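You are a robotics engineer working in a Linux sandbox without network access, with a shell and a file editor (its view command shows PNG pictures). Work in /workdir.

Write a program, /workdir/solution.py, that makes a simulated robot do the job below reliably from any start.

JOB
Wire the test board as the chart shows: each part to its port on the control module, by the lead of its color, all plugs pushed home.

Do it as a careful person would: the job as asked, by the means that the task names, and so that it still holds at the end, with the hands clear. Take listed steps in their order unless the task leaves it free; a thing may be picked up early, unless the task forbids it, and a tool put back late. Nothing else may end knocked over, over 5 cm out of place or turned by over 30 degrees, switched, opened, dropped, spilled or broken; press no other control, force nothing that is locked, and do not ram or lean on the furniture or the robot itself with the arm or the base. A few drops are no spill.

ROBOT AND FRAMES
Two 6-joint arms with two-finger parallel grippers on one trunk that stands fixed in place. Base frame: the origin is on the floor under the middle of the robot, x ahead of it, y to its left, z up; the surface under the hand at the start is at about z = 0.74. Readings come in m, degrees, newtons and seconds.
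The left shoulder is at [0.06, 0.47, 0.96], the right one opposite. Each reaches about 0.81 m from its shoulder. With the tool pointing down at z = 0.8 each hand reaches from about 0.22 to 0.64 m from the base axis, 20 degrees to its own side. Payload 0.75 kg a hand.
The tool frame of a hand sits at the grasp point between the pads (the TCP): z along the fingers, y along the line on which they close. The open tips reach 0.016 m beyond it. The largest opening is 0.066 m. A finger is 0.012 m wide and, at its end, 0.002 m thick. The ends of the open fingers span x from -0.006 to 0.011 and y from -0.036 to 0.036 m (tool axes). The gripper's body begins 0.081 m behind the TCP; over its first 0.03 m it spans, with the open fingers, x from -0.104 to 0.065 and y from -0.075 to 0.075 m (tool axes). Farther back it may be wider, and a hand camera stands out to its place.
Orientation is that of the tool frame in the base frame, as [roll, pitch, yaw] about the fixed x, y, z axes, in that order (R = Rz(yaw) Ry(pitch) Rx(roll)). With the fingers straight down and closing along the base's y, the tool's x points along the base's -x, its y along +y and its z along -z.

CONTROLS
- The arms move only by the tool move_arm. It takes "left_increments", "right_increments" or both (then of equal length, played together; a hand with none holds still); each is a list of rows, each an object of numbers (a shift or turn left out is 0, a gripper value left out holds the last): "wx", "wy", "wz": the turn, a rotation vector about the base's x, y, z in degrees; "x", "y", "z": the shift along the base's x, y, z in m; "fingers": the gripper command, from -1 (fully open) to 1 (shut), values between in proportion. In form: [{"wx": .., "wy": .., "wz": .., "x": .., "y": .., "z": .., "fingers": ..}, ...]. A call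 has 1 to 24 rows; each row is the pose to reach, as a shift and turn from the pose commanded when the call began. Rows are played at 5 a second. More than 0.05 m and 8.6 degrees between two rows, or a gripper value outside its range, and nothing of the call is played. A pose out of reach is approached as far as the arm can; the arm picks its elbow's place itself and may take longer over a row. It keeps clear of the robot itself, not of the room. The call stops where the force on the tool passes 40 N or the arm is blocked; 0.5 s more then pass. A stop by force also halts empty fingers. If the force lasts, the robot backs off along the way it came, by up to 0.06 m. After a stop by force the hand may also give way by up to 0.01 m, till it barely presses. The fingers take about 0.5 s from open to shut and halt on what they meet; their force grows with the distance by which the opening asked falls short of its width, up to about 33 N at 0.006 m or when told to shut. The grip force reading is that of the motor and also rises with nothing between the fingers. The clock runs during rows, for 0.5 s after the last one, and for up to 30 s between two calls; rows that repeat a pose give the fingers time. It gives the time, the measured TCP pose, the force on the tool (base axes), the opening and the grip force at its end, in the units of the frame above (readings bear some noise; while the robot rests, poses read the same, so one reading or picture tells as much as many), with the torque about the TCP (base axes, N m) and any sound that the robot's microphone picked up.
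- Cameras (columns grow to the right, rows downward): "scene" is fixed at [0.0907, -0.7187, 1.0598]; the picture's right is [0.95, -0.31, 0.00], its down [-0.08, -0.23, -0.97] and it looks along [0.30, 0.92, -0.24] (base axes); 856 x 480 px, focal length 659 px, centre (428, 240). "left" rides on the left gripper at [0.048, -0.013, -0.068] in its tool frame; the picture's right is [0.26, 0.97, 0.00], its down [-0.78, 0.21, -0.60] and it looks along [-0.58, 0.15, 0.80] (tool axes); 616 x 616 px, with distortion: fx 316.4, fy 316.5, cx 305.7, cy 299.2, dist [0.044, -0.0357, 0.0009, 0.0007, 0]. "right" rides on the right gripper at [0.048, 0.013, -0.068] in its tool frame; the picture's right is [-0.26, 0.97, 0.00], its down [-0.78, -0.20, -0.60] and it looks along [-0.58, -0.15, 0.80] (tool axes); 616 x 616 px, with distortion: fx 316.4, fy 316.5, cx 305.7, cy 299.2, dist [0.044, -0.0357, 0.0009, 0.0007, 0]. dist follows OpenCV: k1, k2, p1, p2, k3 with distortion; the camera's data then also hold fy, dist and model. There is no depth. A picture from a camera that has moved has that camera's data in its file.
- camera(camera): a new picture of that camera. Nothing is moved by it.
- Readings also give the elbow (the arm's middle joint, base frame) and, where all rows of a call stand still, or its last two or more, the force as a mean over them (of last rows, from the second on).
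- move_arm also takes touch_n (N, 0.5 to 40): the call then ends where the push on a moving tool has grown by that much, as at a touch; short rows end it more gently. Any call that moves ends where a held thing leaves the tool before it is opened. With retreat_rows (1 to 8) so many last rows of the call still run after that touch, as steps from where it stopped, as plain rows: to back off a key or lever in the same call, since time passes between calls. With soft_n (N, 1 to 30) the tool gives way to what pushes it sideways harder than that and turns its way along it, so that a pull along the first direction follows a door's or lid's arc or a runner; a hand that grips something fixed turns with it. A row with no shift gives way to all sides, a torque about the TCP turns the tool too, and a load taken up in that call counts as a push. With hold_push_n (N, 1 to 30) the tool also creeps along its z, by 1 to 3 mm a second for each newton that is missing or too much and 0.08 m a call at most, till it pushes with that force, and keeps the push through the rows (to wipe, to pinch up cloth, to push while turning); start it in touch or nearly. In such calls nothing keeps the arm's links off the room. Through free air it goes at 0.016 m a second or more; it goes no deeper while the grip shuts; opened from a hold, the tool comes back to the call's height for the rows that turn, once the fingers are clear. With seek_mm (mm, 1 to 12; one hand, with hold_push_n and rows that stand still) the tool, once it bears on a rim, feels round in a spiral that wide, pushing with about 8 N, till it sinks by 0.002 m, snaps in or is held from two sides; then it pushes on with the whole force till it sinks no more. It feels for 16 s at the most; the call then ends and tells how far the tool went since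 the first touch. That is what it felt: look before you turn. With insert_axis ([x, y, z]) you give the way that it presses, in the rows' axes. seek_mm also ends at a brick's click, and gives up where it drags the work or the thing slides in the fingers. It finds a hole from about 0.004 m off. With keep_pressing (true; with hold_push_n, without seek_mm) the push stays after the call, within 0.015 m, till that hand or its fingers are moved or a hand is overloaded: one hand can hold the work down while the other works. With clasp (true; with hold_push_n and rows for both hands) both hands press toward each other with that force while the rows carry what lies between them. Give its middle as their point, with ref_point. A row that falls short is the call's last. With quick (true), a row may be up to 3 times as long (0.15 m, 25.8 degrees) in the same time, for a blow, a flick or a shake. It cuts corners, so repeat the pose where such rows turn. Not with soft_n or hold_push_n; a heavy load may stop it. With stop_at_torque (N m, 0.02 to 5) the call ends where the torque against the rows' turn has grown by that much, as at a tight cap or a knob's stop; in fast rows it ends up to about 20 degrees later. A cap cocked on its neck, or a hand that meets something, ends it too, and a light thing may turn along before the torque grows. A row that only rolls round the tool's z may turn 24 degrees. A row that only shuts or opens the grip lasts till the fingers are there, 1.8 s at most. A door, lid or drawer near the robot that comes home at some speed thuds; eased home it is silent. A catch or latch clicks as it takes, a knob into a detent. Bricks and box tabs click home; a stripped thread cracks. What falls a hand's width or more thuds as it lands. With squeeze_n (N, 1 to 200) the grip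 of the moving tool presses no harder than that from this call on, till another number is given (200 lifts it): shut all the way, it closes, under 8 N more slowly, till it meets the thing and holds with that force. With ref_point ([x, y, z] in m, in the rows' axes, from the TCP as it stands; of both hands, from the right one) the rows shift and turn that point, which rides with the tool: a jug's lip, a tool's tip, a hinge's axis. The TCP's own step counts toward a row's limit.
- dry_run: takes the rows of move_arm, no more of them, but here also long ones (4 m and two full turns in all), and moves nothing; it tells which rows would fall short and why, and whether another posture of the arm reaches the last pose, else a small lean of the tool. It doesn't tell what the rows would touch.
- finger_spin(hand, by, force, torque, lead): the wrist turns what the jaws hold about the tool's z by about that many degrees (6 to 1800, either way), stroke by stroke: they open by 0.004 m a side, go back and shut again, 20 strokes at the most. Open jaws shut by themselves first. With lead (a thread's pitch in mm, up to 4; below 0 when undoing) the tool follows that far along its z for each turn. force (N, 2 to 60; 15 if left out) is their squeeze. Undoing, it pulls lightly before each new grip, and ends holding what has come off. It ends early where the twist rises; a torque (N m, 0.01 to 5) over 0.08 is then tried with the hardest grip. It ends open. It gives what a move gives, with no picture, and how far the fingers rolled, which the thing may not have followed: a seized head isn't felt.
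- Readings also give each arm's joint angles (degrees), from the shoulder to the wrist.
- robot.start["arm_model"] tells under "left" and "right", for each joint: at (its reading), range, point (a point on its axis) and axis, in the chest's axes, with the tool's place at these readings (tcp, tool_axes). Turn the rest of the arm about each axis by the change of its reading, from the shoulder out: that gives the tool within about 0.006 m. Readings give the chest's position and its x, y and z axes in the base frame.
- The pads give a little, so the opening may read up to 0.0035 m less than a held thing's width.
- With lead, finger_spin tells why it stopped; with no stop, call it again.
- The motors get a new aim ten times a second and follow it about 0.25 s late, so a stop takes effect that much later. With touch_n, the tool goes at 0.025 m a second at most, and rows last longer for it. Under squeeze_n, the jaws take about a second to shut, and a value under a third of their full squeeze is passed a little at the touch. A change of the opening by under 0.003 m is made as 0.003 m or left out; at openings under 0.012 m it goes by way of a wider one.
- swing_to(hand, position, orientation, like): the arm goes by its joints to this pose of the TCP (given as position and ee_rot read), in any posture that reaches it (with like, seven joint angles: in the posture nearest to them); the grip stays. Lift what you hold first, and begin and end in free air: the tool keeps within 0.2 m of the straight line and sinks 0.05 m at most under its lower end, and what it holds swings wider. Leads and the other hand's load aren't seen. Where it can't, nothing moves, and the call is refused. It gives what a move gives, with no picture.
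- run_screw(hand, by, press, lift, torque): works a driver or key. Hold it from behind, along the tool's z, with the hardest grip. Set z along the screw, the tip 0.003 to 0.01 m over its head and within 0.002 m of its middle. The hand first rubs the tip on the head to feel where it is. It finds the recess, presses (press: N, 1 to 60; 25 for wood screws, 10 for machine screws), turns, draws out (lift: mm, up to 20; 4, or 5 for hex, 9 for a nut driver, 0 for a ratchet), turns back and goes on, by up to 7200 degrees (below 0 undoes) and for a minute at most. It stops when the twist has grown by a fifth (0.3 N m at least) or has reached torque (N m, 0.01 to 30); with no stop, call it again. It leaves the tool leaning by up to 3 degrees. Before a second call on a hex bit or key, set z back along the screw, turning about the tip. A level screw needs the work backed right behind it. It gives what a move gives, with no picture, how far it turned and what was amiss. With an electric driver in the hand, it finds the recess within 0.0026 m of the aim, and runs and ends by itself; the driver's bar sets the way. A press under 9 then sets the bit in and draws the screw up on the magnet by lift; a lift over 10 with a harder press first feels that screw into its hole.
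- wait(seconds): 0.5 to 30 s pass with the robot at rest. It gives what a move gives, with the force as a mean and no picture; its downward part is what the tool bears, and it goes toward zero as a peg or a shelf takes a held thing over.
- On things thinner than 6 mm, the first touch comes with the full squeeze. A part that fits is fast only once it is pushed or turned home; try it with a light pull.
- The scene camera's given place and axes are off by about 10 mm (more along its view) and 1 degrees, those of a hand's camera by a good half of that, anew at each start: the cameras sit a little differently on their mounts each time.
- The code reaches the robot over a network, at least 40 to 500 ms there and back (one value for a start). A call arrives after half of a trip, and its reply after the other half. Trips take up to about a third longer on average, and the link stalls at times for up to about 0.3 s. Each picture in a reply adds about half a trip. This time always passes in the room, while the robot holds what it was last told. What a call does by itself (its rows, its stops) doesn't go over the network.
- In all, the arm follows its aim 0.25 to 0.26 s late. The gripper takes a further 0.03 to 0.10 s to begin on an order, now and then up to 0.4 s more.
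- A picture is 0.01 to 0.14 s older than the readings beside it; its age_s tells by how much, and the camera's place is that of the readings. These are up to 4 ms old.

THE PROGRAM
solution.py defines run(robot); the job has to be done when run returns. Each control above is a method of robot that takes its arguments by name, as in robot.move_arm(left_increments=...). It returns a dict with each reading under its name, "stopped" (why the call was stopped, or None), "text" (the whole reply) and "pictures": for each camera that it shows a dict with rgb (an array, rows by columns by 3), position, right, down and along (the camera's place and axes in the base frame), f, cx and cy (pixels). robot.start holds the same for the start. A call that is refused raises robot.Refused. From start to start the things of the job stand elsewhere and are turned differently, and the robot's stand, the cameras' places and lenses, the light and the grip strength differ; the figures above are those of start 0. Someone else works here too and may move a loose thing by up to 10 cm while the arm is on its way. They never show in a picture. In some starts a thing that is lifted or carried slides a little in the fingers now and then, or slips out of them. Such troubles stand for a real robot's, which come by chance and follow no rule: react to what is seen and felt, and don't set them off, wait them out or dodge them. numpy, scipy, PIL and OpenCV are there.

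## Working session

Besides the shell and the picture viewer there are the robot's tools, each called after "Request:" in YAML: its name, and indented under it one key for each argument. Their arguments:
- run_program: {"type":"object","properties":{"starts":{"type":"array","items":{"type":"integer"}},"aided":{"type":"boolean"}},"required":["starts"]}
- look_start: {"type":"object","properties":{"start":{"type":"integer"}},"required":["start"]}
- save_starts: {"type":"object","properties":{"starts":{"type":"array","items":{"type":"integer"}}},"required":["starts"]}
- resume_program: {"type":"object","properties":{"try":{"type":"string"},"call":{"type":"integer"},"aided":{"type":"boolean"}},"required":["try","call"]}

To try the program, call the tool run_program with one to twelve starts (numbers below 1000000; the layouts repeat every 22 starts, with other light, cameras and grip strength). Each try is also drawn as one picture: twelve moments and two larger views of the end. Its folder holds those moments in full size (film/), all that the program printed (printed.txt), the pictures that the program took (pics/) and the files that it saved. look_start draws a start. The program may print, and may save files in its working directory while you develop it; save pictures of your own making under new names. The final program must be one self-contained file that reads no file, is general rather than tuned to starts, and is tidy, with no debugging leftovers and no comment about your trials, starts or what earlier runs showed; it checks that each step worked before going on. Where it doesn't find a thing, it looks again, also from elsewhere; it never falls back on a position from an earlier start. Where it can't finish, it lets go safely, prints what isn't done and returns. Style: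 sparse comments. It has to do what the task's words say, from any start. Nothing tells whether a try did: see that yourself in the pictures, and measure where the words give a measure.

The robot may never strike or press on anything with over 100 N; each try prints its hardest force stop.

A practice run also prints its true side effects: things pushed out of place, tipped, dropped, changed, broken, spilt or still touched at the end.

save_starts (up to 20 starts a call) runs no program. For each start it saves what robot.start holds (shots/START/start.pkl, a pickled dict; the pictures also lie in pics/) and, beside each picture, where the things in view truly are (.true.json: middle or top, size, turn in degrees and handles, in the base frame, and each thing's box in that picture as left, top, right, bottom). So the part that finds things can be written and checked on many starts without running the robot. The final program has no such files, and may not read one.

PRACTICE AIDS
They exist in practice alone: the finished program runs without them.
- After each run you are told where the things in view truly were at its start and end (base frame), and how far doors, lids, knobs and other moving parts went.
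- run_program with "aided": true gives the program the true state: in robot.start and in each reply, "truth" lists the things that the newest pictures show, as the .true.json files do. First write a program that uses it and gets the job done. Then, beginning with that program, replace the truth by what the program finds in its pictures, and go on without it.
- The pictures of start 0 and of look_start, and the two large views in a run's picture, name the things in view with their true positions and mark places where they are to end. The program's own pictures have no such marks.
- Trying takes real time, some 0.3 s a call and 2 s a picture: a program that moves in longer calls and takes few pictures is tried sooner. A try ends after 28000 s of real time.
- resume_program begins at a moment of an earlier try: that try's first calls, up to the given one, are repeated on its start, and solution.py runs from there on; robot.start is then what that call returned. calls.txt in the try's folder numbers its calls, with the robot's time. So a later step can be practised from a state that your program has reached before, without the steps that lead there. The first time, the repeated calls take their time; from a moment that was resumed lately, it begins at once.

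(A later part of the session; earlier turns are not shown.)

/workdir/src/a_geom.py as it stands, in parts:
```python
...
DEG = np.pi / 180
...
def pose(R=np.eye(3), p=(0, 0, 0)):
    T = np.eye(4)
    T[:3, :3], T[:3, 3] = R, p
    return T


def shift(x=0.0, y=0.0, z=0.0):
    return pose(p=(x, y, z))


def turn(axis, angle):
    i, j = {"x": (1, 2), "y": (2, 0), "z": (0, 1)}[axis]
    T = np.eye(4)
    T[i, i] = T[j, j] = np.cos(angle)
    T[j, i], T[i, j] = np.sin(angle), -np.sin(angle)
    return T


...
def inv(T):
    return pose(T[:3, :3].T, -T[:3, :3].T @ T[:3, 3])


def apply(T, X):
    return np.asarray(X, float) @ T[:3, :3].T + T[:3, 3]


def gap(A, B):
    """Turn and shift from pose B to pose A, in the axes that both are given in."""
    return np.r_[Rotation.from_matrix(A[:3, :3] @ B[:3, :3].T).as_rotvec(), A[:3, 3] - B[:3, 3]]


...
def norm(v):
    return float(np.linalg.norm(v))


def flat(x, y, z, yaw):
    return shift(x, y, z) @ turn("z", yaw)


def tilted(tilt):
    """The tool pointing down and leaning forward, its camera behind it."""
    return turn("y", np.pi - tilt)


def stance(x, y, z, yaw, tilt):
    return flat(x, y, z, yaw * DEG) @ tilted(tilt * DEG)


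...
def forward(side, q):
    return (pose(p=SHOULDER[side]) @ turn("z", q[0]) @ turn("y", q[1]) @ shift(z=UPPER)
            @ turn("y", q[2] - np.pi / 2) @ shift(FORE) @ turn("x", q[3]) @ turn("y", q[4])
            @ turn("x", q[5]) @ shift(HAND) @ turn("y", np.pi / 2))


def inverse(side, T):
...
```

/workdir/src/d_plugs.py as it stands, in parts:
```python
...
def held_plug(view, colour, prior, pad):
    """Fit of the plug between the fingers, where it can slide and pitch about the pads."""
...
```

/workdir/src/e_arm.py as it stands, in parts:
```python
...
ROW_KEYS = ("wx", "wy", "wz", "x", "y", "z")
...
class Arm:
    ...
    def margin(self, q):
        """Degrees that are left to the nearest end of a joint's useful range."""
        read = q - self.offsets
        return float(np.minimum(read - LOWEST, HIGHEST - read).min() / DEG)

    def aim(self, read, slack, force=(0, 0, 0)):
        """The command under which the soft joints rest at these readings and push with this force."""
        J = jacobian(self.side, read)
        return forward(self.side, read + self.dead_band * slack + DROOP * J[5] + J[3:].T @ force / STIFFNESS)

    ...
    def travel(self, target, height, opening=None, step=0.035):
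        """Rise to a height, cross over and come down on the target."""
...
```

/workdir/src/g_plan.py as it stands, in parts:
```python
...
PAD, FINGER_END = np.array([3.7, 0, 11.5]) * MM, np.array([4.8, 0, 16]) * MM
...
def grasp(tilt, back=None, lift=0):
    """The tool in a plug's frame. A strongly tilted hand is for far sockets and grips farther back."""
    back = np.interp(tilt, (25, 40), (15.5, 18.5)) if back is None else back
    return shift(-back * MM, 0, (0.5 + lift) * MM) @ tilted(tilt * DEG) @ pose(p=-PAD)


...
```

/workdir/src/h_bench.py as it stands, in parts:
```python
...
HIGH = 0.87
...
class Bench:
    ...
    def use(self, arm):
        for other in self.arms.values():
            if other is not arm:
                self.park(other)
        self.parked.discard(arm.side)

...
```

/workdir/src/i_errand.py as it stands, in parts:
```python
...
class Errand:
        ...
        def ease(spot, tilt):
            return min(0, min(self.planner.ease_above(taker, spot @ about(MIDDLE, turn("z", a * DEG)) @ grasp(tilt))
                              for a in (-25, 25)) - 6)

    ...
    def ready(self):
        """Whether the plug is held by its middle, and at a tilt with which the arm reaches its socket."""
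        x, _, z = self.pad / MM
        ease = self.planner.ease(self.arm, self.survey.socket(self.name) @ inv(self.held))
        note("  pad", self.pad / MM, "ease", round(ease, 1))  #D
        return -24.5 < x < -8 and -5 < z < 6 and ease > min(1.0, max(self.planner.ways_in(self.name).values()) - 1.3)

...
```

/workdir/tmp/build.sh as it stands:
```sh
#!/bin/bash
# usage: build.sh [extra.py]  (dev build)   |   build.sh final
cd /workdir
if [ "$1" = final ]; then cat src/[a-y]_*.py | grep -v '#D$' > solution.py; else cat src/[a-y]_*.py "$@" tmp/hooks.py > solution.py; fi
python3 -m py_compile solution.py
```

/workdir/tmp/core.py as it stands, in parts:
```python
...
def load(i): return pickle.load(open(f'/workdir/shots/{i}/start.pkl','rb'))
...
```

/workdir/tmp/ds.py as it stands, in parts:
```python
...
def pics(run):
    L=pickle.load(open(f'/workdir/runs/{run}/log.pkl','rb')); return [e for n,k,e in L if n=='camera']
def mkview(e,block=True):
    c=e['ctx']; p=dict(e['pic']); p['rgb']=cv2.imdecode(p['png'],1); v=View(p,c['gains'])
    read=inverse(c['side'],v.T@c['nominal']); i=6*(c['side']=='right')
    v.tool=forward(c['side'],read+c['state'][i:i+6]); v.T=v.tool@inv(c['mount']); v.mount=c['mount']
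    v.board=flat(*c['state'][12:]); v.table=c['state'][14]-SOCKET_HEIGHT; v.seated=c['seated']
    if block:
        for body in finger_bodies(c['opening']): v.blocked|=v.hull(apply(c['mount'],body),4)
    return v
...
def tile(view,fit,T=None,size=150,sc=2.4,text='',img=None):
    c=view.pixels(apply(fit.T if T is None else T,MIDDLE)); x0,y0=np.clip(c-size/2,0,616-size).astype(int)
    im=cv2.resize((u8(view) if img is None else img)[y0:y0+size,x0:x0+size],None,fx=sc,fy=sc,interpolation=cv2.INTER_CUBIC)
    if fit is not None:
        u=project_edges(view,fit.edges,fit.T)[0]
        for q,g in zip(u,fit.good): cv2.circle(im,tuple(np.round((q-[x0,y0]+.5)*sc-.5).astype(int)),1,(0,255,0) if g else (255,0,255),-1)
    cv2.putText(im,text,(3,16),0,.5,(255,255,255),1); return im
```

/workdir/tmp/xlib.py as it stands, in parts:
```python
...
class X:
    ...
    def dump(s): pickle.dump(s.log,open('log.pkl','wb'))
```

```bash
cd /workdir; cat tmp/ds.py; sed -n 1,200p src/b_edges.py | sed -n '1,179p'
```

```text
exec(open('/workdir/tmp/core.py').read())
import re
U=np.array([57.3,57.3,57.3,1e3,1e3,1e3])
def note(*a): pass
class FakeArm: pass
def pics(run):
    L=pickle.load(open(f'/workdir/runs/{run}/log.pkl','rb')); return [e for n,k,e in L if n=='camera']
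def mkview(e,block=True):
    c=e['ctx']; p=dict(e['pic']); p['rgb']=cv2.imdecode(p['png'],1); v=View(p,c['gains'])
    read=inverse(c['side'],v.T@c['nominal']); i=6*(c['side']=='right')
    v.tool=forward(c['side'],read+c['state'][i:i+6]); v.T=v.tool@inv(c['mount']); v.mount=c['mount']
    v.board=flat(*c['state'][12:]); v.table=c['state'][14]-SOCKET_HEIGHT; v.seated=c['seated']
    if block:
        for body in finger_bodies(c['opening']): v.blocked|=v.hull(apply(c['mount'],body),4)
    return v
def events(run):
    """(pic index, line, colour, take line)"""
    out=[]; pic=None; take=None
    for l in open(f'/workdir/runs/{run}/trace.txt'):
        m=re.match(r'\s+\[call (\d+) pic (\d+)',l)
        if m: pic=int(m[2]); continue
        if l.startswith(' take'): take=l.strip()
        out.append((pic,l.strip(),take))
    return out
def parse(s):
    m=re.search(r'\((-?\d+) (-?\d+) (-?\d+) \| r(-?\d+) p(-?\d+) h(-?\d+)\)',s); a=np.array(m.groups(),float)
    return pose(Rotation.from_euler('xyz',a[3:],degrees=True).as_matrix(),a[:3]*MM)@pose(p=-MIDDLE)
def show(P):
    m=apply(P,MIDDLE)*1e3; e=Rotation.from_matrix(P[:3,:3]).as_euler('xyz',degrees=True)
    return '(%.0f %.0f %.0f | r%.0f p%.0f h%.0f)'%(*m,*e)
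def tile(view,fit,T=None,size=150,sc=2.4,text='',img=None):
    c=view.pixels(apply(fit.T if T is None else T,MIDDLE)); x0,y0=np.clip(c-size/2,0,616-size).astype(int)
    im=cv2.resize((u8(view) if img is None else img)[y0:y0+size,x0:x0+size],None,fx=sc,fy=sc,interpolation=cv2.INTER_CUBIC)
    if fit is not None:
        u=project_edges(view,fit.edges,fit.T)[0]
        for q,g in zip(u,fit.good): cv2.circle(im,tuple(np.round((q-[x0,y0]+.5)*sc-.5).astype(int)),1,(0,255,0) if g else (255,0,255),-1)
    cv2.putText(im,text,(3,16),0,.5,(255,255,255),1); return im

# ---------------------------------------------------------------- pictures and edge fitting

class View:
    """One picture. T is the camera's pose in the room, as well as it is known."""

    def __init__(self, picture, gains=(1, 1, 1)):
        self.rgb = picture["rgb"].astype(np.float32) * np.float32(gains)
        self.size = np.array(self.rgb.shape[1::-1])
        self.focal = np.array([picture["f"], picture.get("fy", picture["f"])])
        self.centre = np.array([picture["cx"], picture["cy"]])
        self.dist = np.array(picture.get("dist", np.zeros(5)), float)
        axes = np.array([picture["right"], picture["down"], picture["along"]]).T
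        self.T = pose(Rotation.from_matrix(axes).as_matrix(), picture["position"])
        self.blocked = np.zeros(self.rgb.shape[:2], np.uint8)

    def pixels(self, X):
        """Pixels of points given in the camera's frame."""
        n = np.clip(X[..., :2] / np.maximum(X[..., 2:], 1e-3), -1.25, 1.25)
        x, y = n[..., 0], n[..., 1]
        k1, k2, p1, p2 = self.dist[:4]
        r = x * x + y * y
        gain = 1 + k1 * r + k2 * r * r
        n = np.stack([x * gain + 2 * p1 * x * y + p2 * (r + 2 * x * x),
                      y * gain + p1 * (r + 2 * y * y) + 2 * p2 * x * y], -1)
        return n * self.focal + self.centre

    def rays(self, pixels):
        K = np.array([[self.focal[0], 0, self.centre[0]], [0, self.focal[1], self.centre[1]], [0, 0, 1]])
        n = cv2.undistortPoints(np.array(pixels, float).reshape(-1, 1, 2), K, self.dist).reshape(-1, 2)
        return np.c_[n, np.ones(len(n))]

    def on_level(self, pixels, z):
        d = self.rays(pixels) @ self.T[:3, :3].T
        return self.T[:3, 3] + d * ((z - self.T[2, 3]) / np.minimum(d[:, 2:], -1e-3))

    def sees(self, pixels, margin=4):
        inside = np.all((pixels > margin) & (pixels < self.size - 1 - margin), -1)
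        return inside & (nearest(self.blocked, pixels) == 0)

    def hull(self, X, grow=0):
        """Mask of the convex body with these corners (camera frame)."""
        mask = np.zeros(self.rgb.shape[:2], np.uint8)
        outline = cv2.convexHull(np.round(self.pixels(X)).astype(np.int32))
        cv2.fillConvexPoly(mask, outline, 1)
        if grow:
            cv2.polylines(mask, [outline], True, 1, 2 * grow)
        return mask


def disc(radius):
    return cv2.getStructuringElement(cv2.MORPH_ELLIPSE, (2 * radius + 1, 2 * radius + 1))


def nearest(image, pixels):
    u = np.clip(np.round(pixels[..., 0]).astype(int), 0, image.shape[1] - 1)
    v = np.clip(np.round(pixels[..., 1]).astype(int), 0, image.shape[0] - 1)
    return image[v, u]


def sample(images, layer, pixels):
    layer = np.broadcast_to(layer[:, None], pixels.shape[:2])
    return map_coordinates(images, [layer, pixels[..., 1], pixels[..., 0]], order=1, mode="nearest")


def edge(a, b, bright, trim=1.0, step=1.5, swell=0.0, weight=1.0, group=0, layer=0):
    """Points on an edge from a to b (mm), as rows: place, direction, way to the bright side, and the rest.

    `swell` is the radius of a rounded edge, `layer` the image in which it shows.
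    """
    a, b = np.array(a, float), np.array(b, float)
    along = (b - a) / norm(b - a)
    length = norm(b - a) - 2 * trim
    return [np.r_[(a + along * (trim + s)) * MM, along, bright, swell * MM, weight, group, layer]
            for s in np.linspace(0, length, max(2, int(length / step) + 1))]


def project_edges(view, edges, T):
    """Pixels and unit normals (toward the bright side) of model edges, and which are in view."""
    X = apply(T, edges[:, :3])
    u = view.pixels(X)
    along = view.pixels(X + 1e-4 * edges[:, 3:6] @ T[:3, :3].T) - u
    n = along[:, ::-1] * [-1, 1] / (np.linalg.norm(along, axis=1, keepdims=True) + 1e-12)
    bright = view.pixels(X + 1e-4 * edges[:, 6:9] @ T[:3, :3].T) - u
    n *= np.where((bright * n).sum(1) < 0, -1, 1)[:, None]
    u = u - n * (edges[:, 9] * view.focal[0] / np.linalg.norm(X, axis=1)
                 * (1 + ((X[:, :2] * n).sum(1) / X[:, 2]) ** 2) ** 0.5
                 * np.linalg.norm(X, axis=1) / X[:, 2])[:, None]
    return u, n, (X[:, 2] > 0.02) & view.sees(u)


def find_edges(images, layer, u, n, radius, contrast):
    """Offset of the steepest rise along each normal, and whether it is a clear one.

    `images` holds one or more sets of layers; the set that rises most counts.
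    """
    s = np.arange(-radius - 2.5, radius + 2.51, 0.5)
    line = u[:, None] + n[:, None] * s[:, None]
    side = (n[:, ::-1] * [-1, 1])[:, None]
    profiles = [sum(sample(each, layer, line + k * side) for k in (-1, 0, 1)) / 3 for each in images]
    rise = 2 * gaussian_filter1d(profiles, 1.6, axis=2, order=1, mode="nearest").max(0)[:, 4:-4]
    s, rows = s[4:-4], np.arange(len(u))
    peak = np.zeros(rise.shape, bool)
    peak[:, 1:-1] = (rise[:, 1:-1] >= rise[:, :-2]) & (rise[:, 1:-1] >= rise[:, 2:])
    j = np.clip((rise * peak * np.exp(-0.7 * (s / radius) ** 2)).argmax(1), 1, len(s) - 2)
    a, b, c = rise[rows, j - 1], rise[rows, j], rise[rows, j + 1]
    offset = s[j] + 0.25 * np.clip((a - c) / np.minimum(a - 2 * b + c, -1e-9), -2, 2)
    return offset, peak[rows, j] & (b > contrast)


def slopes(view, images, blur=1.5):
    return np.array([[np.dstack(np.gradient(cv2.GaussianBlur(image, (0, 0), blur))[::-1]) for image in each]
                     for each in images]) * (view.blocked == 0)[..., None]


def edge_score(slope, edges, u, n, cap):
    """How well the edges, at each of several sets of pixels u, lie on rises of the picture."""
    x = np.clip(np.round(u[..., 0]).astype(int), 0, slope.shape[3] - 1)
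    y = np.clip(np.round(u[..., 1]).astype(int), 0, slope.shape[2] - 1)
    return np.clip((slope[:, edges[:, 12].astype(int), y, x] * n).sum(-1).max(0), -cap, cap) @ edges[:, 10]


def slide_edges(view, slope, edges, T, radius, cap):
    """The pose, turned about the camera, at which the model's edges lie best on the picture's."""
    u, n, seen = project_edges(view, edges, T)
    if seen.sum() < 5:
        return T
    steps = np.arange(-radius, radius + 1, 1 if radius < 12 else 2)
    shifts = np.array(list(itertools.product(steps, steps)), float)
    score = edge_score(slope, edges[seen], u[seen] + shifts[:, None], n[seen], cap)
    best = shifts[(score * (1 - 0.15 * (shifts ** 2).sum(1) / radius ** 2)).argmax()]
    middle = u[seen].mean(0)
    a, b = (r / norm(r) for r in view.rays([middle, middle + best]))
    return twist(np.r_[np.cross(a, b), 0, 0, 0]) @ T


class Fit:
    """Pose T of an edge model in the camera's frame, fitted to a picture.

    The prior pose holds to within `spread` (turns about `pivot` and shifts, in the model's axes).
    """

    def __init__(self, view, images, model, prior, spread, radii, contrast, start=None, pivot=(0, 0, 0)):
        self.T = prior if start is None else start
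        self.share, self.count, self.info = 0.0, 0, np.zeros((6, 6))
        self.edges, self.good = np.zeros((0, 13)), np.zeros(0, bool)
        to_pivot = self.to_pivot = pose(p=pivot)
        stiffness = np.diag(1 / np.asarray(spread, float) ** 2)
        for radius in radii:
            edges = model(self.T)
            u, n, seen = project_edges(view, edges, self.T)
            if seen.sum() < 6:
                self.share, self.count = 0.0, 0
                return
            edges, u, n = edges[seen], u[seen], n[seen]
            offset, clear = find_edges(images, edges[:, 12], u, n, radius, contrast)
            frame = self.T @ to_pivot
            X = edges[:, :3] - pivot
            base = view.pixels(apply(frame, X))
            J = np.array([((view.pixels(apply(frame @ twist(1e-6 * e), X)) - base) * n).sum(1)
                          for e in np.eye(6)]).T / 1e-6
            away = untwist(inv(prior @ to_pivot) @ frame)
            step = np.zeros(6)
            scale = max(0.5, radius / 4)
            for k in (3, 2, 1.5, 1, 1, 1):
                error = offset - J @ step
                weight = clear * edges[:, 10] / (1 + (error / (k * scale)) ** 2) ** 2 / (2 * scale) ** 2
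                self.info = J.T @ (J * weight[:, None])
                step = np.linalg.solve(self.info + stiffness, J.T @ (weight * offset) - stiffness @ away)
            self.T = frame @ twist(step) @ inv(to_pivot)
            self.edges, self.good = edges, clear & (np.abs(offset - J @ step) < 1.0)
            self.count = int(self.good.sum())
            self.share = float(np.average(self.good, weights=edges[:, 10]))

    def share_of(self, group):
        """How many of a group's points were found, and how many are in view."""
        mine = self.edges[:, 11] == group
        return int(self.good[mine].sum()), int(mine.sum())
```

```bash
cd /workdir; cat src/[a-d]_*.py | grep -v '#D$' > tmp/core.py; cat > tmp/h3.py <<'EOF'
exec(open('/workdir/tmp/ds.py').read())
exec(open('/workdir/src/g_plan.py').read().split('class Planner')[0])
cases=[('022_start36',15,'green',40),('020_start12',13,'green',30),('022_start65',13,'green',35),('022_start62',60,'white',40),('022_start62',61,'white',40),('020_start15',37,'white',40),('022_start24',50,'white',40),('020_start16',15,'green',30),('020_start20',66,'white',40),('022_start38',58,'white',20)]
ims=[]
for run,i,col,tilt in cases:
    v=mkview(pics(run)[i]); held=inv(grasp(tilt)); fit=held_plug(v,col,v.mount@held,apply(inv(held),PAD))
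    img=np.clip(255*(v.rgb/255)**.6,0,255).astype(np.uint8)
    ims.append(tile(v,fit,v.mount@held,size=130,sc=2.3,text=f'{run[9:]}/{i} {fit.share:.2f}',img=img))
cv2.imwrite('/workdir/tmp/v.png',np.vstack([np.hstack(ims[:5]),np.hstack(ims[5:])])[...,::-1])
EOF
python3 tmp/h3.py
```

```text
Traceback (most recent call last):
  File "/workdir/tmp/h3.py", line 6, in <module>
    v=mkview(pics(run)[i]); held=inv(grasp(tilt)); fit=held_plug(v,col,v.mount@held,apply(inv(held),PAD))
             ~~~~^^^^^
  File "<string>", line 7, in pics
NameError: name 'pickle' is not defined. Did you forget to import 'pickle'?
```

View /workdir/tmp/v.png

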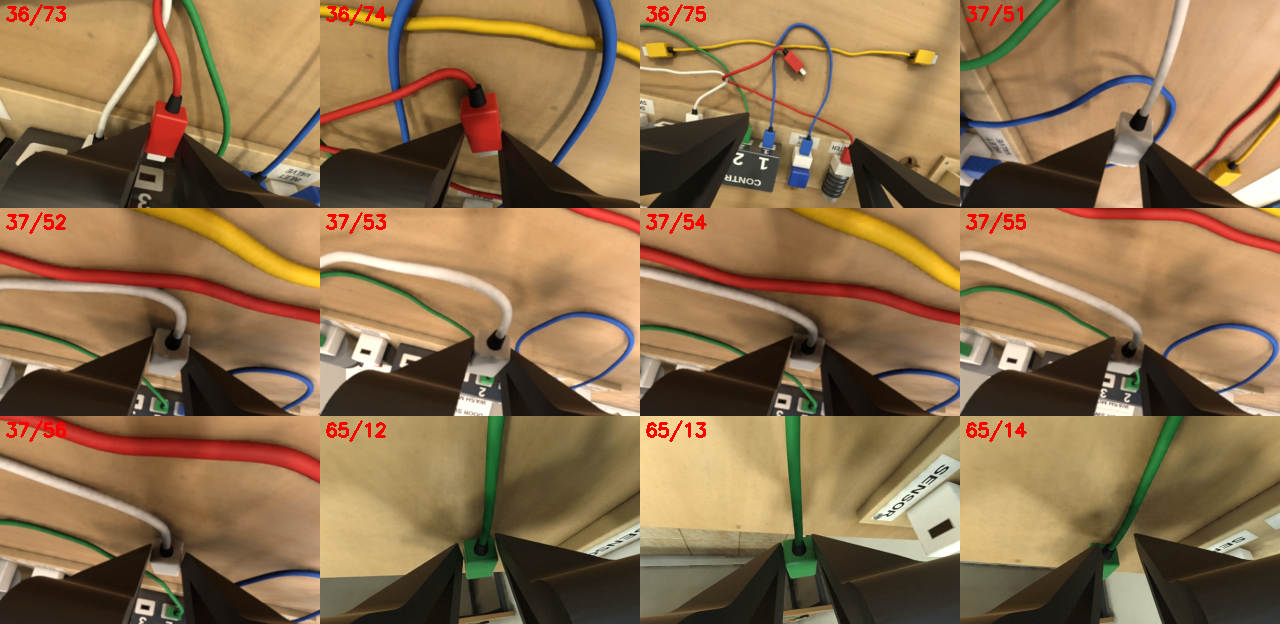

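```bash
cd /workdir; sed -i 's/^import re$/import re,pickle\ndef u8(v): return np.clip(v.rgb,0,255).astype(np.uint8)/' tmp/ds.py; sed -i "1s/.*/exec(''.join(l for f in 'a_geom b_edges c_models d_plugs'.split() for l in open(f'\/workdir\/src\/{f}.py')))/" tmp/ds.py; python3 tmp/h3.py
```

```text
(no output)
```

View /workdir/tmp/v.png

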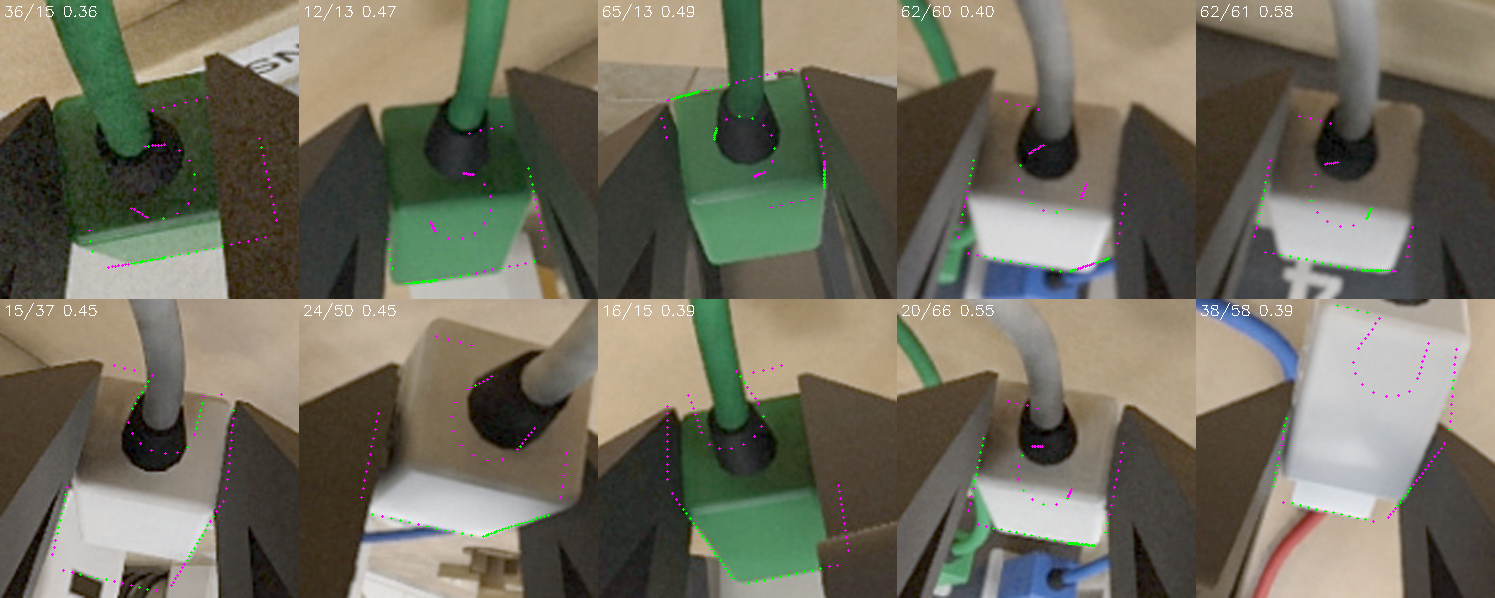

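```bash
cd /workdir; cat > tmp/h4.py <<'EOF'
import re,glob,pickle,numpy as np
np.set_printoptions(suppress=True,precision=0)
for f in sorted(glob.glob('/workdir/runs/02[02]_*/trace.txt')):
    L=None; n=0;p=0; col=''; lines=open(f).read().split('\n'); st=None
    for l in lines:
        m=re.match(r'\s+\[call (\d+) pic (\d+)',l)
        if m: n,p=int(m[1]),int(m[2])
        if l.startswith(' take'): col=l.split()[1]
        if l.startswith('  spot'): spot=l
        if l.startswith('  retilt'): st=dict(t=l.split()[1:],h=float(re.search(r'h(-?\d+)',spot)[1]))
        if st and l.startswith('  refit'):
            L=L or pickle.load(open(f.replace('trace.txt','log.pkl'),'rb'))
            side=L[n-1][1]['camera']; tcp=np.array(L[n-2][2][side+'_position'])
            def tr(k):
                ts=[t for t in L[k][2].get('truth',[]) if t['name']==col+' plug']
                t=min(ts,key=lambda t:np.linalg.norm(tcp-t['centre'])); return np.array(t['centre'])*1e3,t['yaw'],t['tilt']
            h=np.radians(st['h']); R=np.array([[np.cos(h),np.sin(h),0],[-np.sin(h),np.cos(h),0],[0,0,1]])
            a,b,c,d=tr(n-4),tr(n-3),tr(n-1),tr(n)
            g=np.array(l[l.rindex('[')+1:l.rindex(']')].split(),float)
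            st['s']=f"{f.split('/')[-2][1:3]}_{f.split('/')[-2][9:]}/{p} {col[0]} {'>'.join(st['t'])} open{R@(b[0]-a[0])} tilt{R@(c[0]-b[0])} dyaw {(c[1]-a[1]+180)%360-180:.0f} | fit {l.split()[1]}{l.split()[2][0]} {R@g} after{R@(d[0]-c[0])}"
        if st and 's' in st and (l.startswith('  in hand') or l.startswith('FAILED')):
            print(st['s'],'|',(l.split()[2],np.array(l[l.rindex('[')+1:l.rindex(']')].split(),float)[[1,3,5]].tolist()) if 'in hand' in l[:10] else 'FAIL'); st=None
EOF
python3 tmp/h4.py | sed 's/\. */ /g; s/  */ /g' | cut -c1-140
```

```text
20_12/12 g 4>30 open[ 5 -4 -1 ] tilt[ 5 -3 0 ] dyaw -21 | fit 0 62F [ 4 -8 1 ] after[2 3 0 ] | ('0 41', [18 5, 10 0, -0 5])
20_12/56 w 14>30 open[ 0 0 -3 ] tilt[-2 2 1 ] dyaw 9 | fit 1 0T [-2 2 -1 ] after[ 2 2 -1 ] | ('0 91', [0 2, 4 5, 0 8])
20_12/79 y 4>40 open[ 3 -2 -2 ] tilt[ 0 -1 0 ] dyaw -10 | fit 0 99T [ 5 -5 -1 ] after[ 4 -2 0 ] | ('0 79', [0 8, 3 7, -0 4])
20_14/14 g 2>40 open[ 2 -2 -1 ] tilt[ 2 -4 0 ] dyaw -13 | fit 0 73T [ 3 -4 1 ] after[0 0 0 ] | ('0 85', [-0 1, 4 6, 0 8])
20_14/115 w 0>25 open[ 4 -1 -5 ] tilt[ 1 -4 0 ] dyaw -11 | fit 0 99T [ 7 -3 -0 ] after[ 1 -1 0 ] | ('0 86', [-0 2, 2 6, -1 2])
20_15/36 w 15>40 open[ 6 0 -3 ] tilt[-1 6 0 ] dyaw 20 | fit 0 97T [ 5 7 -1 ] after[ 4 -1 0 ] | ('0 46', [-15 4, 6 2, 6 9])
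20_15/38 w 25>40 open[ 3 7 -1 ] tilt[ 6 -0 7 ] dyaw 22 | fit 0 72T [13 7 0 ] after[11 3 -1 ] | FAIL
20_15/43 w -15>40 open[ 2 -0 0 ] tilt[-5 -0 5 ] dyaw 3 | fit 0 95F [-3 -1 4 ] after[-1 2 -4 ] | ('0 96', [-0 1, -3 2, 0 1])
20_15/100 y 20>40 open[-1 2 -2 ] tilt[ 0 -3 0 ] dyaw -2 | fit 0 98F [ 0 -2 -1 ] after[0 4 0 ] | ('0 86', [0 9, 0 9, -2 1])
20_16/14 g -9>30 open[ 2 -1 -2 ] tilt[ 3 -2 0 ] dyaw -13 | fit 1 0F [ 9 -5 -1 ] after[ 1 -1 0 ] | ('0 4', [-7 4, 5 2, 4 1])
20_16/17 g 24>30 open[ 1 -3 -1 ] tilt[5 0 0 ] dyaw -6 | fit 1 0F [ 7 -4 -0 ] after[0 0 0 ] | ('0 6', [2 2, 10 1, 0 5])
20_16/19 g 32>30 open[ 3 -1 0 ] tilt[ 5 1 -1 ] dyaw -6 | fit 0 88F [ 9 -2 -1 ] after[-1 -2 0 ] | ('0 76', [2 7, 7 2, 0 4])
20_17/56 w -11>20 open[ 1 -1 0 ] tilt[1 1 0 ] dyaw -3 | fit 0 89T [ 1 -1 0 ] after[ 1 -4 0 ] | ('0 87', [-1 8, 2 7, 0 2])
20_17/91 y 14>40 open[0 0 0 ] tilt[ 2 -1 0 ] dyaw 1 | fit 0 97F [3 1 0 ] after[0 0 0 ] | ('0 87', [0 1, 2 1, 0 4])
20_17/100 y 4>40 open[0 0 0 ] tilt[-0 2 0 ] dyaw 7 | fit 0 92T [-2 2 1 ] after[-0 1 0 ] | ('0 78', [-1 3, 0 8, 1 1])
20_20/16 g -22>20 open[0 0 0 ] tilt[0 0 0 ] dyaw 0 | fit 0 97T [ 2 0 -1 ] after[0 0 0 ] | ('0 9', [-0 5, 0 8, 0 1])
20_20/63 w -13>40 open[0 1 0 ] tilt[-1 -3 6 ] dyaw 4 | fit 0 71F [-10 -1 8 ] after[-1 2 -3 ] | ('0 9', [-9 2, -1 2, 4 1])
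20_20/65 w 31>40 open[ 8 2 -1 ] tilt[3 5 0 ] dyaw 20 | fit 0 68F [-16 6 6 ] after[-0 -1 0 ] | ('0 51', [12 3, 5 0, -0 2])
20_20/71 w 19>40 open[1 0 0 ] tilt[-3 0 3 ] dyaw 7 | fit 0 78T [-4 1 3 ] after[-2 2 -3 ] | ('0 92', [0 7, 0 4, -2 5])
20_20/105 y 20>40 open[ 1 2 -3 ] tilt[-1 -1 0 ] dyaw -1 | fit 1 0T [ 1 -1 -2 ] after[0 0 0 ] | ('0 71', [0 7, -0 2, -1 7])
20_23/14 w -22>20 open[ 1 -0 0 ] tilt[0 0 0 ] dyaw 2 | fit 0 81F [ 1 -1 1 ] after[0 0 0 ] | ('0 81', [-1 2, 1 6, 1 3])
20_23/31 g -1>25 open[ 0 1 -1 ] tilt[0 0 0 ] dyaw 0 | fit 0 9T [-1 1 -0 ] after[0 0 0 ] | ('0 86', [-0 5, 1 8, 0 7])
20_23/61 y -7>40 open[2 1 0 ] tilt[0 0 0 ] dyaw 5 | fit 1 0F [ 4 2 -0 ] after[0 0 0 ] | ('0 56', [0 4, 4 0, 0 7])
20_23/81 y -20>40 open[0 0 0 ] tilt[ 1 -3 0 ] dyaw 1 | fit 0 96T [ 3 -1 -2 ] after[0 0 0 ] | ('0 7', [0 2, 0 2, 0 2])
20_29/14 g 8>40 open[ 2 -2 1 ] tilt[1 4 0 ] dyaw -10 | fit 0 54F [-0 -3 1 ] after[-0 -2 0 ] | ('0 72', [7 4, 4 6, 0 2])
20_29/51 w 1>20 open[-1 2 -1 ] tilt[4 0 0 ] dyaw 9 | fit 0 87T [ 1 3 -0 ] after[-2 2 0 ] | ('0 84', [-0 7, 1 3, 0 1])
20_31/13 g -10>30 open[ 1 -4 1 ] tilt[0 0 0 ] dyaw -6 | fit 0 85F [ 0 -2 1 ] after[-0 1 0 ] | ('0 6', [5 8, 3 0, 1 3])
20_31/53 w -6>20 open[ 4 -1 -2 ] tilt[ 4 -1 0 ] dyaw -8 | fit 0 89T [6 1 1 ] after[-0 -1 0 ] | ('0 8', [-2 5, 0 1, 1 2])
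20_40/47 y 0>40 open[ 0 0 -1 ] tilt[0 0 0 ] dyaw -2 | fit 0 9T [ 2 -1 -0 ] after[0 0 0 ] | ('0 86', [0 6, 0 6, -0 3])
20_40/60 y 21>40 open[ 0 1 -3 ] tilt[-6 -3 1 ] dyaw -10 | fit 0 85F [-6 -2 0 ] after[0 1 1 ] | ('0 72', [0 6, -6 4, -0 5])
20_40/76 w -15>40 open[ 7 -0 0 ] tilt[-3 4 6 ] dyaw 15 | fit 0 99T [5 6 5 ] after[ 8 2 -2 ] | ('0 76', [-3 1, 9 9, 0 7])
20_40/78 w 37>40 open[ 6 0 -1 ] tilt[ 9 13 0 ] dyaw 8 | fit 0 73F [15 14 0 ] after[0 0 0 ] | FAIL
20_40/92 w -20>40 open[2 4 0 ] tilt[-3 -2 1 ] dyaw 8 | fit 0 88T [-1 2 -1 ] after[ 2 4 -1 ] | ('0 97', [-3 1, 1 0, 0 7])
20_43/26 g 0>35 open[-2 -1 0 ] tilt[-5 1 0 ] dyaw -9 | fit 0 98F [-6 -2 -0 ] after[0 0 0 ] | ('0 86', [0 9, -7 5, 0 6])
22_24/49 w 30>40 open[-1 -1 0 ] tilt[-5 3 0 ] dyaw 8 | fit 0 87F [-7 4 -0 ] after[0 0 0 ] | ('0 49', [2 1, -4 0, 0 1])
22_24/72 y -21>20 open[1 2 0 ] tilt[0 0 0 ] dyaw 2 | fit 0 86F [3 2 0 ] after[0 0 0 ] | ('0 82', [-0 4, 2 0, 1 5])
22_36/14 g 0>40 open[ 2 -1 1 ] tilt[ 2 -0 -1 ] dyaw -15 | fit 0 86F [ 6 -7 -1 ] after[1 0 0 ] | ('0 38', [7 8, 14 0, -0 4])
22_36/46 w -1>25 open[11 -4 -1 ] tilt[ 8 -8 0 ] dyaw -25 | fit 0 41F [-4 -8 3 ] after[ 1 -1 0 ] | FAIL
22_36/74 r 6>20 open[-6 6 1 ] tilt[-2 0 3 ] dyaw 24 | fit 0 93T [-11 8 5 ] after[-14 -6 -3 ] | FAIL
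22_37/52 w 19>40 open[2 1 1 ] tilt[-8 -4 2 ] dyaw 4 | fit 0 65F [-5 1 0 ] after[ 0 -1 2 ] | ('0 96', [-10 1, -5 0, 4 5])
22_37/54 w 30>40 open[ 6 2 -2 ] tilt[-1 1 0 ] dyaw 7 | fit 0 54F [-27 -4 2 ] after[ 2 -6 0 ] | ('0 72', [-0 4, 6 1, 0 6])
22_37/56 w 40>40 open[ 5 2 -1 ] tilt[1 0 0 ] dyaw 15 | fit 0 93T [5 4 0 ] after[2 3 0 ] | ('0 82', [-0 1, 4 0, 0 3])
22_37/90 y 20>40 open[ 1 0 -2 ] tilt[ 1 -1 0 ] dyaw 0 | fit 1 0T [ 3 -1 -1 ] after[0 0 0 ] | ('0 9', [0 8, -0 7, -1 2])
22_38/12 g -15>30 open[-0 -4 0 ] tilt[1 1 0 ] dyaw -9 | fit 1 0T [ 4 -5 -1 ] after[0 0 0 ] | ('0 89', [-0 2, 0 9, 0 9])
22_38/21 g 16>20 open[ 2 -2 0 ] tilt[3 0 0 ] dyaw -12 | fit 1 0F [ 4 -4 -0 ] after[1 1 0 ] | ('0 79', [0 0, 4 2, 0 3])
22_38/59 w 1>20 open[ 1 1 -1 ] tilt[-1 2 0 ] dyaw -1 | fit 0 93F [-4 1 -1 ] after[0 0 0 ] | ('0 81', [-1 8, -2 1, 1 1])
22_42/16 g -20>20 open[ 1 -0 0 ] tilt[0 0 0 ] dyaw 0 | fit 0 93F [ 0 -0 -0 ] after[-1 1 0 ] | ('0 9', [-2 1, 0 4, 1 0])
22_42/57 w 18>40 open[ 7 1 -1 ] tilt[-0 -1 4 ] dyaw 6 | fit 0 69T [-8 -0 7 ] after[-8 1 2 ] | ('0 71', [-12 7, 5 9, 4 4])
22_42/59 w 27>40 open[ 0 4 -1 ] tilt[ 9 -0 5 ] dyaw 16 | fit 0 6F [9 7 5 ] after[-0 -3 -2 ] | ('0 83', [0 6, 7 2, 0 9])
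22_42/61 w 41>40 open[ 2 7 -1 ] tilt[8 1 0 ] dyaw 29 | fit 0 64F [-12 2 3 ] after[-1 1 2 ] | FAIL
22_42/66 w -10>40 open[ 1 3 -1 ] tilt[-4 -1 2 ] dyaw 8 | fit 0 94T [-1 1 2 ] after[-1 2 -2 ] | ('0 92', [0 3, -0 4, -1 1])
22_42/100 y 21>40 open[-0 1 -5 ] tilt[ 0 -3 0 ] dyaw -2 | fit 0 97F [ 2 0 -1 ] after[0 0 0 ] | ('0 82', [2 3, 1 8, -3 6])
22_45/13 g -7>25 open[1 2 0 ] tilt[ 0 -1 0 ] dyaw -1 | fit 0 96F [1 2 0 ] after[-0 -1 0 ] | ('0 82', [0 0, 0 8, 1 0])
22_45/22 g 36>20 open[-1 1 0 ] tilt[0 1 0 ] dyaw 1 | fit 0 88F [ 1 0 -1 ] after[0 0 0 ] | ('0 88', [-0 6, 0 3, 1 0])
22_45/45 w -21>20 open[ 21 -12 0 ] tilt[ 5 -3 1 ] dyaw -41 | fit 0 59F [10 -7 4 ] after[ 2 -1 3 ] | FAIL
22_45/79 y -7>40 open[ 3 -2 -2 ] tilt[ 3 -3 0 ] dyaw -17 | fit 0 92T [ 6 -9 -2 ] after[ 3 -1 0 ] | ('0 83', [1 4, 3 5, -1 5])
22_45/88 y 14>40 open[ 1 -0 0 ] tilt[-0 -1 0 ] dyaw -3 | fit 0 92T [-2 -2 2 ] after[0 0 0 ] | ('0 7', [-2 1, 0 2, 1 4])
22_51/14 g 10>40 open[ 2 -1 1 ] tilt[-1 -3 0 ] dyaw -10 | fit 0 57F [-22 -1 4 ] after[1 3 0 ] | ('0 77', [7 8, 1 8, 0 6])
22_53/14 g -10>30 open[ 2 -3 1 ] tilt[ 0 -1 0 ] dyaw -5 | fit 0 83T [ 5 -4 0 ] after[0 0 0 ] | ('0 87', [5 5, -2 0, -1 1])
22_53/31 b 8>20 open[ 1 0 -1 ] tilt[0 4 0 ] dyaw 1 | fit 0 75F [ 2 1 -0 ] after[-0 -1 0 ] | ('0 86', [2 4, 2 8, -1 6])
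22_53/40 b 12>20 open[-1 -0 -8 ] tilt[0 0 0 ] dyaw 3 | fit 0 89T [ 3 0 -3 ] after[1 2 0 ] | ('0 79', [2 7, 2 7, -0 8])
22_53/49 w -5>20 open[ 1 -0 0 ] tilt[ 4 -4 0 ] dyaw -12 | fit 0 88T [ 4 -4 1 ] after[0 0 0 ] | ('0 91', [-1 7, 0 7, -0 0])
22_62/57 w -11>40 open[ 8 2 -1 ] tilt[-4 -2 8 ] dyaw 5 | fit 0 71T [-3 3 8 ] after[-2 2 4 ] | ('0 85', [-7 3, 6 1, 3 9])
22_62/59 w 33>40 open[ 2 6 -1 ] tilt[ 8 -2 7 ] dyaw 20 | fit 0 61F [-19 -11 3 ] after[-2 -1 -5 ] | ('0 41', [3 3, 5 4, 4 0])
22_62/62 w 57>40 open[ 4 2 -11 ] tilt[3 0 0 ] dyaw 2 | fit 0 97T [ 1 5 -2 ] after[ 2 -1 0 ] | ('0 83', [1 7, 3 5, -0 3])
22_65/12 g 0>35 open[11 -3 0 ] tilt[ 1 -2 0 ] dyaw -16 | fit 0 67T [ 2 -6 2 ] after[-0 -2 0 ] | ('0 48', [31 0, 6 0, -13 0])
22_65/14 g 66>35 open[ 19 -26 -35 ] tilt[0 0 0 ] dyaw -31 | fit 0 58F [ -3 -18 3 ] after[0 0 0 ] | FAIL
```

```bash
cd /workdir
cat > tmp/drytest.py <<'EOF'

def run(robot):
    import time
    b = Bench(robot); b.survey.state[12:14] = 0.5, 0.12
    out = []
    for side, y in (("right", -0.06), ("left", 0.06), ("left", 0.25), ("right", -0.18)):
        arm = b.arms[side]; b.use(arm)
        arm.travel(stance(0.33, y, 0.9, 0, 0), HIGH, 0.024)
        for x in (0.2, 0.215, 0.24):
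            for tilt in (-24, -12, 0, 12, 24, 36):
                poses = [flat(x, y, 0.738, yaw * DEG) @ tilted(tilt * DEG) @ pose(p=-FINGER_END) for yaw in range(-150, 151, 15)]
                here = arm.aim(arm.read, arm.slack)
                rows = [gap(T, here) for T in poses]
                rows = [dict(zip(ROW_KEYS, map(float, np.r_[row[:3] / DEG, row[3:]]))) for row in rows]
                r = robot.dry_run(**{side + "_increments": rows})
                out.append((side, x, y, tilt, poses, r["text"], [b.planner.ease(arm, T) for T in poses]))
    import pickle; pickle.dump(out, open("dry.pkl", "wb"))
    print(out[4][5][:2500]); print(r.keys())
EOF
tmp/build.sh tmp/drytest.py
```

```text
(no output)
```

Request:
run_program:
  starts: [0]
  aided: true

```text
start 0: the program ran to its end; ended at 45 s after 79 calls; force stops 0; side effects: none; picture: runs/023_start0/film.png
truly, at the start (base frame, m): yellow lead middle [0.215, 0.031, 0.743]; yellow plug middle [0.212, 0.237, 0.748], turned 1.0 degrees; yellow plug middle [0.217, -0.175, 0.748], turned -179.0 degrees; red lead middle [0.318, 0.19, 0.743]; red plug middle [0.332, 0.396, 0.748], turned -3.0 degrees; red plug middle [0.308, -0.015, 0.748], turned 176.0 degrees; white lead middle [0.384, 0.036, 0.743]; white plug middle [0.42, 0.238, 0.748], turned -19.0 degrees; white plug middle [0.388, -0.168, 0.748], turned -176.0 degrees; blue lead middle [0.349, 0.033, 0.743]; blue plug middle [0.373, 0.237, 0.748], turned 0.0 degrees; blue plug middle [0.33, -0.172, 0.748], turned 179.0 degrees; green lead middle [0.407, 0.114, 0.743]; green plug middle [0.386, 0.319, 0.748], turned 6.0 degrees; green plug middle [0.428, -0.091, 0.748], turned -174.0 degrees; thumb nut middle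 [0.51, 0.591, 0.864], turned -90.0 degrees
truly, at the end (base frame, m): yellow lead middle [0.215, 0.031, 0.743]; yellow plug middle [0.212, 0.237, 0.748], turned 1.0 degrees; yellow plug middle [0.217, -0.175, 0.748], turned -179.0 degrees; red lead middle [0.318, 0.19, 0.743]; red plug middle [0.332, 0.396, 0.748], turned -3.0 degrees; red plug middle [0.308, -0.015, 0.748], turned 176.0 degrees; white lead middle [0.384, 0.036, 0.743]; white plug middle [0.42, 0.238, 0.748], turned -19.0 degrees; white plug middle [0.388, -0.168, 0.748], turned -176.0 degrees; blue lead middle [0.349, 0.033, 0.743]; blue plug middle [0.373, 0.237, 0.748], turned 0.0 degrees; blue plug middle [0.33, -0.172, 0.748], turned 179.0 degrees; green lead middle [0.407, 0.114, 0.743]; green plug middle [0.386, 0.319, 0.748], turned 6.0 degrees; green plug middle [0.428, -0.091, 0.748], turned -174.0 degrees; scaled impeller middle [0.495, 0.5, 0.752], turned -70.0 degrees
right hand would fall short: row 1, 2, 3, 4, 5, 6, 7, 8, 9, 10, 11, 12, 13, 14, 15, 16, 17, 18, 19, 20, 21 (row 1: joint 6 at its end (1 is at the shoulder); short by 0.047 m and 37.0 degrees; another posture of the arm reaches the last pose)
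dict_keys(['stopped', 'text', 'right hand would fall short', 'truth', 'pictures'])
```

```bash
cd /workdir; cat > tmp/drytest.py <<'EOF'

def run(robot):
    import re, pickle
    b = Bench(robot); b.survey.state[12:14] = 0.55, 0.12
    out = []; rng = np.random.default_rng(int(abs(robot.start["left_position"][0]) * 1e6))
    for side, ys in (("right", (-0.25, 0.12)), ("left", (-0.08, 0.42))):
        arm = b.arms[side]; b.use(arm)
        arm.travel(stance(0.38, np.mean(ys), 0.9, 0, 0), HIGH, 0.024)
        here = arm.aim(arm.read, arm.slack); n = 0
        while n < 130:
            y, yaw = rng.uniform(*ys), rng.uniform(-170, 170)
            if rng.random() < 0.6: T = flat(0.40, y, 0.738, yaw * DEG) @ tilted(rng.uniform(-25, 40) * DEG) @ pose(p=-FINGER_END)
            else: T = flat(0.40, y, 0.78, yaw * DEG) @ turn("y", rng.uniform(0, 70) * DEG) @ turn("x", rng.uniform(-70, 70) * DEG) @ tilted(rng.uniform(-10, 20) * DEG)
            if arm.margin(inverse(side, T)) < 3 or b.planner.ease(arm, T) < 0: continue
            a, c = arm.joints, inverse(side, T)
            poses = [forward(side, a + (c - a) * s) for s in np.linspace(0, 1, 9)[1:]] + [shift(-0.02 * k) @ T for k in range(1, 15)]
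            rows = [dict(zip(ROW_KEYS, map(float, np.r_[row[:3] / DEG, row[3:]]))) for row in (gap(P, here) for P in poses)]
            try: r = robot.dry_run(**{side + "_increments": rows})
            except robot.Refused as w: continue
            out.append((side, poses, r["text"])); n += 1
    pickle.dump(out, open("dry.pkl", "wb"))
EOF
tmp/build.sh tmp/drytest.py
```

```text
(no output)
```

Request:
run_program:
  starts: [0,1,2]
  aided: true

```text
start 0: the program ran to its end; ended at 105 s after 264 calls; force stops 0; side effects: none; picture: runs/024_start0/film.png
truly, at the start (base frame, m): yellow lead middle [0.215, 0.031, 0.743]; yellow plug middle [0.212, 0.237, 0.748], turned 1.0 degrees; yellow plug middle [0.217, -0.175, 0.748], turned -179.0 degrees; red lead middle [0.318, 0.19, 0.743]; red plug middle [0.332, 0.396, 0.748], turned -3.0 degrees; red plug middle [0.308, -0.015, 0.748], turned 176.0 degrees; white lead middle [0.384, 0.036, 0.743]; white plug middle [0.42, 0.238, 0.748], turned -19.0 degrees; white plug middle [0.388, -0.168, 0.748], turned -176.0 degrees; blue lead middle [0.349, 0.033, 0.743]; blue plug middle [0.373, 0.237, 0.748], turned 0.0 degrees; blue plug middle [0.33, -0.172, 0.748], turned 179.0 degrees; green lead middle [0.407, 0.114, 0.743]; green plug middle [0.386, 0.319, 0.748], turned 6.0 degrees; green plug middle [0.428, -0.091, 0.748], turned -174.0 degrees; thumb nut middle [0.51, 0.591, 0.864], turned -90.0 degrees
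truly, at the end (base frame, m): yellow lead middle [0.215, 0.031, 0.743]; yellow plug middle [0.212, 0.237, 0.748], turned 1.0 degrees; yellow plug middle [0.217, -0.175, 0.748], turned -179.0 degrees; red lead middle [0.318, 0.19, 0.743]; red plug middle [0.332, 0.396, 0.748], turned -3.0 degrees; red plug middle [0.308, -0.015, 0.748], turned 176.0 degrees; white lead middle [0.384, 0.036, 0.743]; white plug middle [0.42, 0.238, 0.748], turned -19.0 degrees; white plug middle [0.388, -0.168, 0.748], turned -176.0 degrees; blue lead middle [0.349, 0.033, 0.743]; blue plug middle [0.373, 0.237, 0.748], turned 0.0 degrees; blue plug middle [0.33, -0.172, 0.748], turned 179.0 degrees; green lead middle [0.407, 0.114, 0.743]; green plug middle [0.386, 0.319, 0.748], turned 6.0 degrees; green plug middle [0.428, -0.091, 0.748], turned -174.0 degrees; scaled impeller middle [0.495, 0.5, 0.752], turned -70.0 degrees

start 1: the program ran to its end; ended at 61 s after 264 calls; force stops 0; side effects: none; picture: runs/024_start1/film.png
truly, at the start (base frame, m): yellow lead middle [0.324, 0.208, 0.743]; yellow plug middle [0.344, 0.412, 0.748], turned -4.0 degrees; yellow plug middle [0.29, 0.005, 0.748], turned 168.0 degrees; red lead middle [0.309, 0.049, 0.745]; red plug middle [0.291, 0.253, 0.748], turned 12.0 degrees; red plug middle [0.302, -0.157, 0.748], turned 176.0 degrees; white lead middle [0.433, 0.205, 0.743]; white plug middle [0.486, 0.403, 0.748], turned -14.0 degrees; white plug middle [0.412, 0.004, 0.748], turned -176.0 degrees; blue lead middle [0.379, 0.054, 0.743]; blue plug middle [0.406, 0.258, 0.748], turned -6.0 degrees; blue plug middle [0.359, -0.151, 0.748], turned 173.0 degrees; green lead middle [0.429, 0.139, 0.745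]; green plug middle [0.413, 0.345, 0.748], turned 1.0 degrees; green plug middle [0.454, -0.065, 0.748], turned -174.0 degrees; thumb nut middle [0.56, 0.591, 0.864], turned -90.0 degrees
truly, at the end (base frame, m): yellow lead middle [0.324, 0.208, 0.743]; yellow plug middle [0.344, 0.412, 0.748], turned -4.0 degrees; yellow plug middle [0.29, 0.005, 0.748], turned 168.0 degrees; red lead middle [0.309, 0.049, 0.745]; red plug middle [0.291, 0.253, 0.748], turned 12.0 degrees; red plug middle [0.302, -0.157, 0.748], turned 176.0 degrees; white lead middle [0.433, 0.205, 0.743]; white plug middle [0.486, 0.403, 0.748], turned -14.0 degrees; white plug middle [0.412, 0.004, 0.748], turned -176.0 degrees; blue lead middle [0.379, 0.054, 0.743]; blue plug middle [0.406, 0.258, 0.748], turned -6.0 degrees; blue plug middle [0.359, -0.151, 0.748], turned 173.0 degrees; green lead middle [0.429, 0.139, 0.745]; green plug middle [0.413, 0.345, 0.748], turned 1.0 degrees; green plug middle [0.454, -0.065, 0.748], turned -174.0 degrees; scaled impeller middle [0.545, 0.5, 0.752], turned -70.0 degrees

start 2: the program ran to its end; ended at 28 s after 264 calls; force stops 0; side effects: none; picture: runs/024_start2/film.png
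truly, at the start (base frame, m): yellow lead middle [0.248, 0.015, 0.743]; yellow plug middle [0.232, 0.22, 0.748], turned 5.0 degrees; yellow plug middle [0.267, -0.19, 0.748], turned -172.0 degrees; red lead middle [0.296, 0.124, 0.743]; red plug middle [0.346, 0.324, 0.748], turned -10.0 degrees; red plug middle [0.272, -0.079, 0.748], turned -176.0 degrees; white lead middle [0.321, 0.119, 0.745]; white plug middle [0.28, 0.321, 0.748], turned 10.0 degrees; white plug middle [0.338, -0.085, 0.748], turned 177.0 degrees; blue lead middle [0.362, -0.017, 0.743]; blue plug middle [0.396, 0.186, 0.748], turned -10.0 degrees; blue plug middle [0.324, -0.219, 0.748], turned 168.0 degrees; green lead middle [0.427, 0.076, 0.743]; green plug middle [0.412, 0.282, 0.748], turned 4.0 degrees; green plug middle [0.441, -0.129, 0.748], turned -176.0 degrees; scaled impeller middle [0.495, 0.45, 0.752], turned -70.0 degrees
truly, at the end (base frame, m): yellow lead middle [0.248, 0.015, 0.743]; yellow plug middle [0.232, 0.22, 0.748], turned 5.0 degrees; yellow plug middle [0.267, -0.19, 0.748], turned -172.0 degrees; red lead middle [0.296, 0.124, 0.743]; red plug middle [0.346, 0.324, 0.748], turned -10.0 degrees; red plug middle [0.272, -0.079, 0.748], turned -176.0 degrees; white lead middle [0.321, 0.119, 0.745]; white plug middle [0.28, 0.321, 0.748], turned 10.0 degrees; white plug middle [0.338, -0.085, 0.748], turned 177.0 degrees; blue lead middle [0.362, -0.017, 0.743]; blue plug middle [0.396, 0.186, 0.748], turned -10.0 degrees; blue plug middle [0.324, -0.219, 0.748], turned 168.0 degrees; green lead middle [0.427, 0.076, 0.743]; green plug middle [0.412, 0.282, 0.748], turned 4.0 degrees; green plug middle [0.441, -0.129, 0.748], turned -176.0 degrees; scaled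 impeller middle [0.495, 0.45, 0.752], turned -70.0 degrees
```

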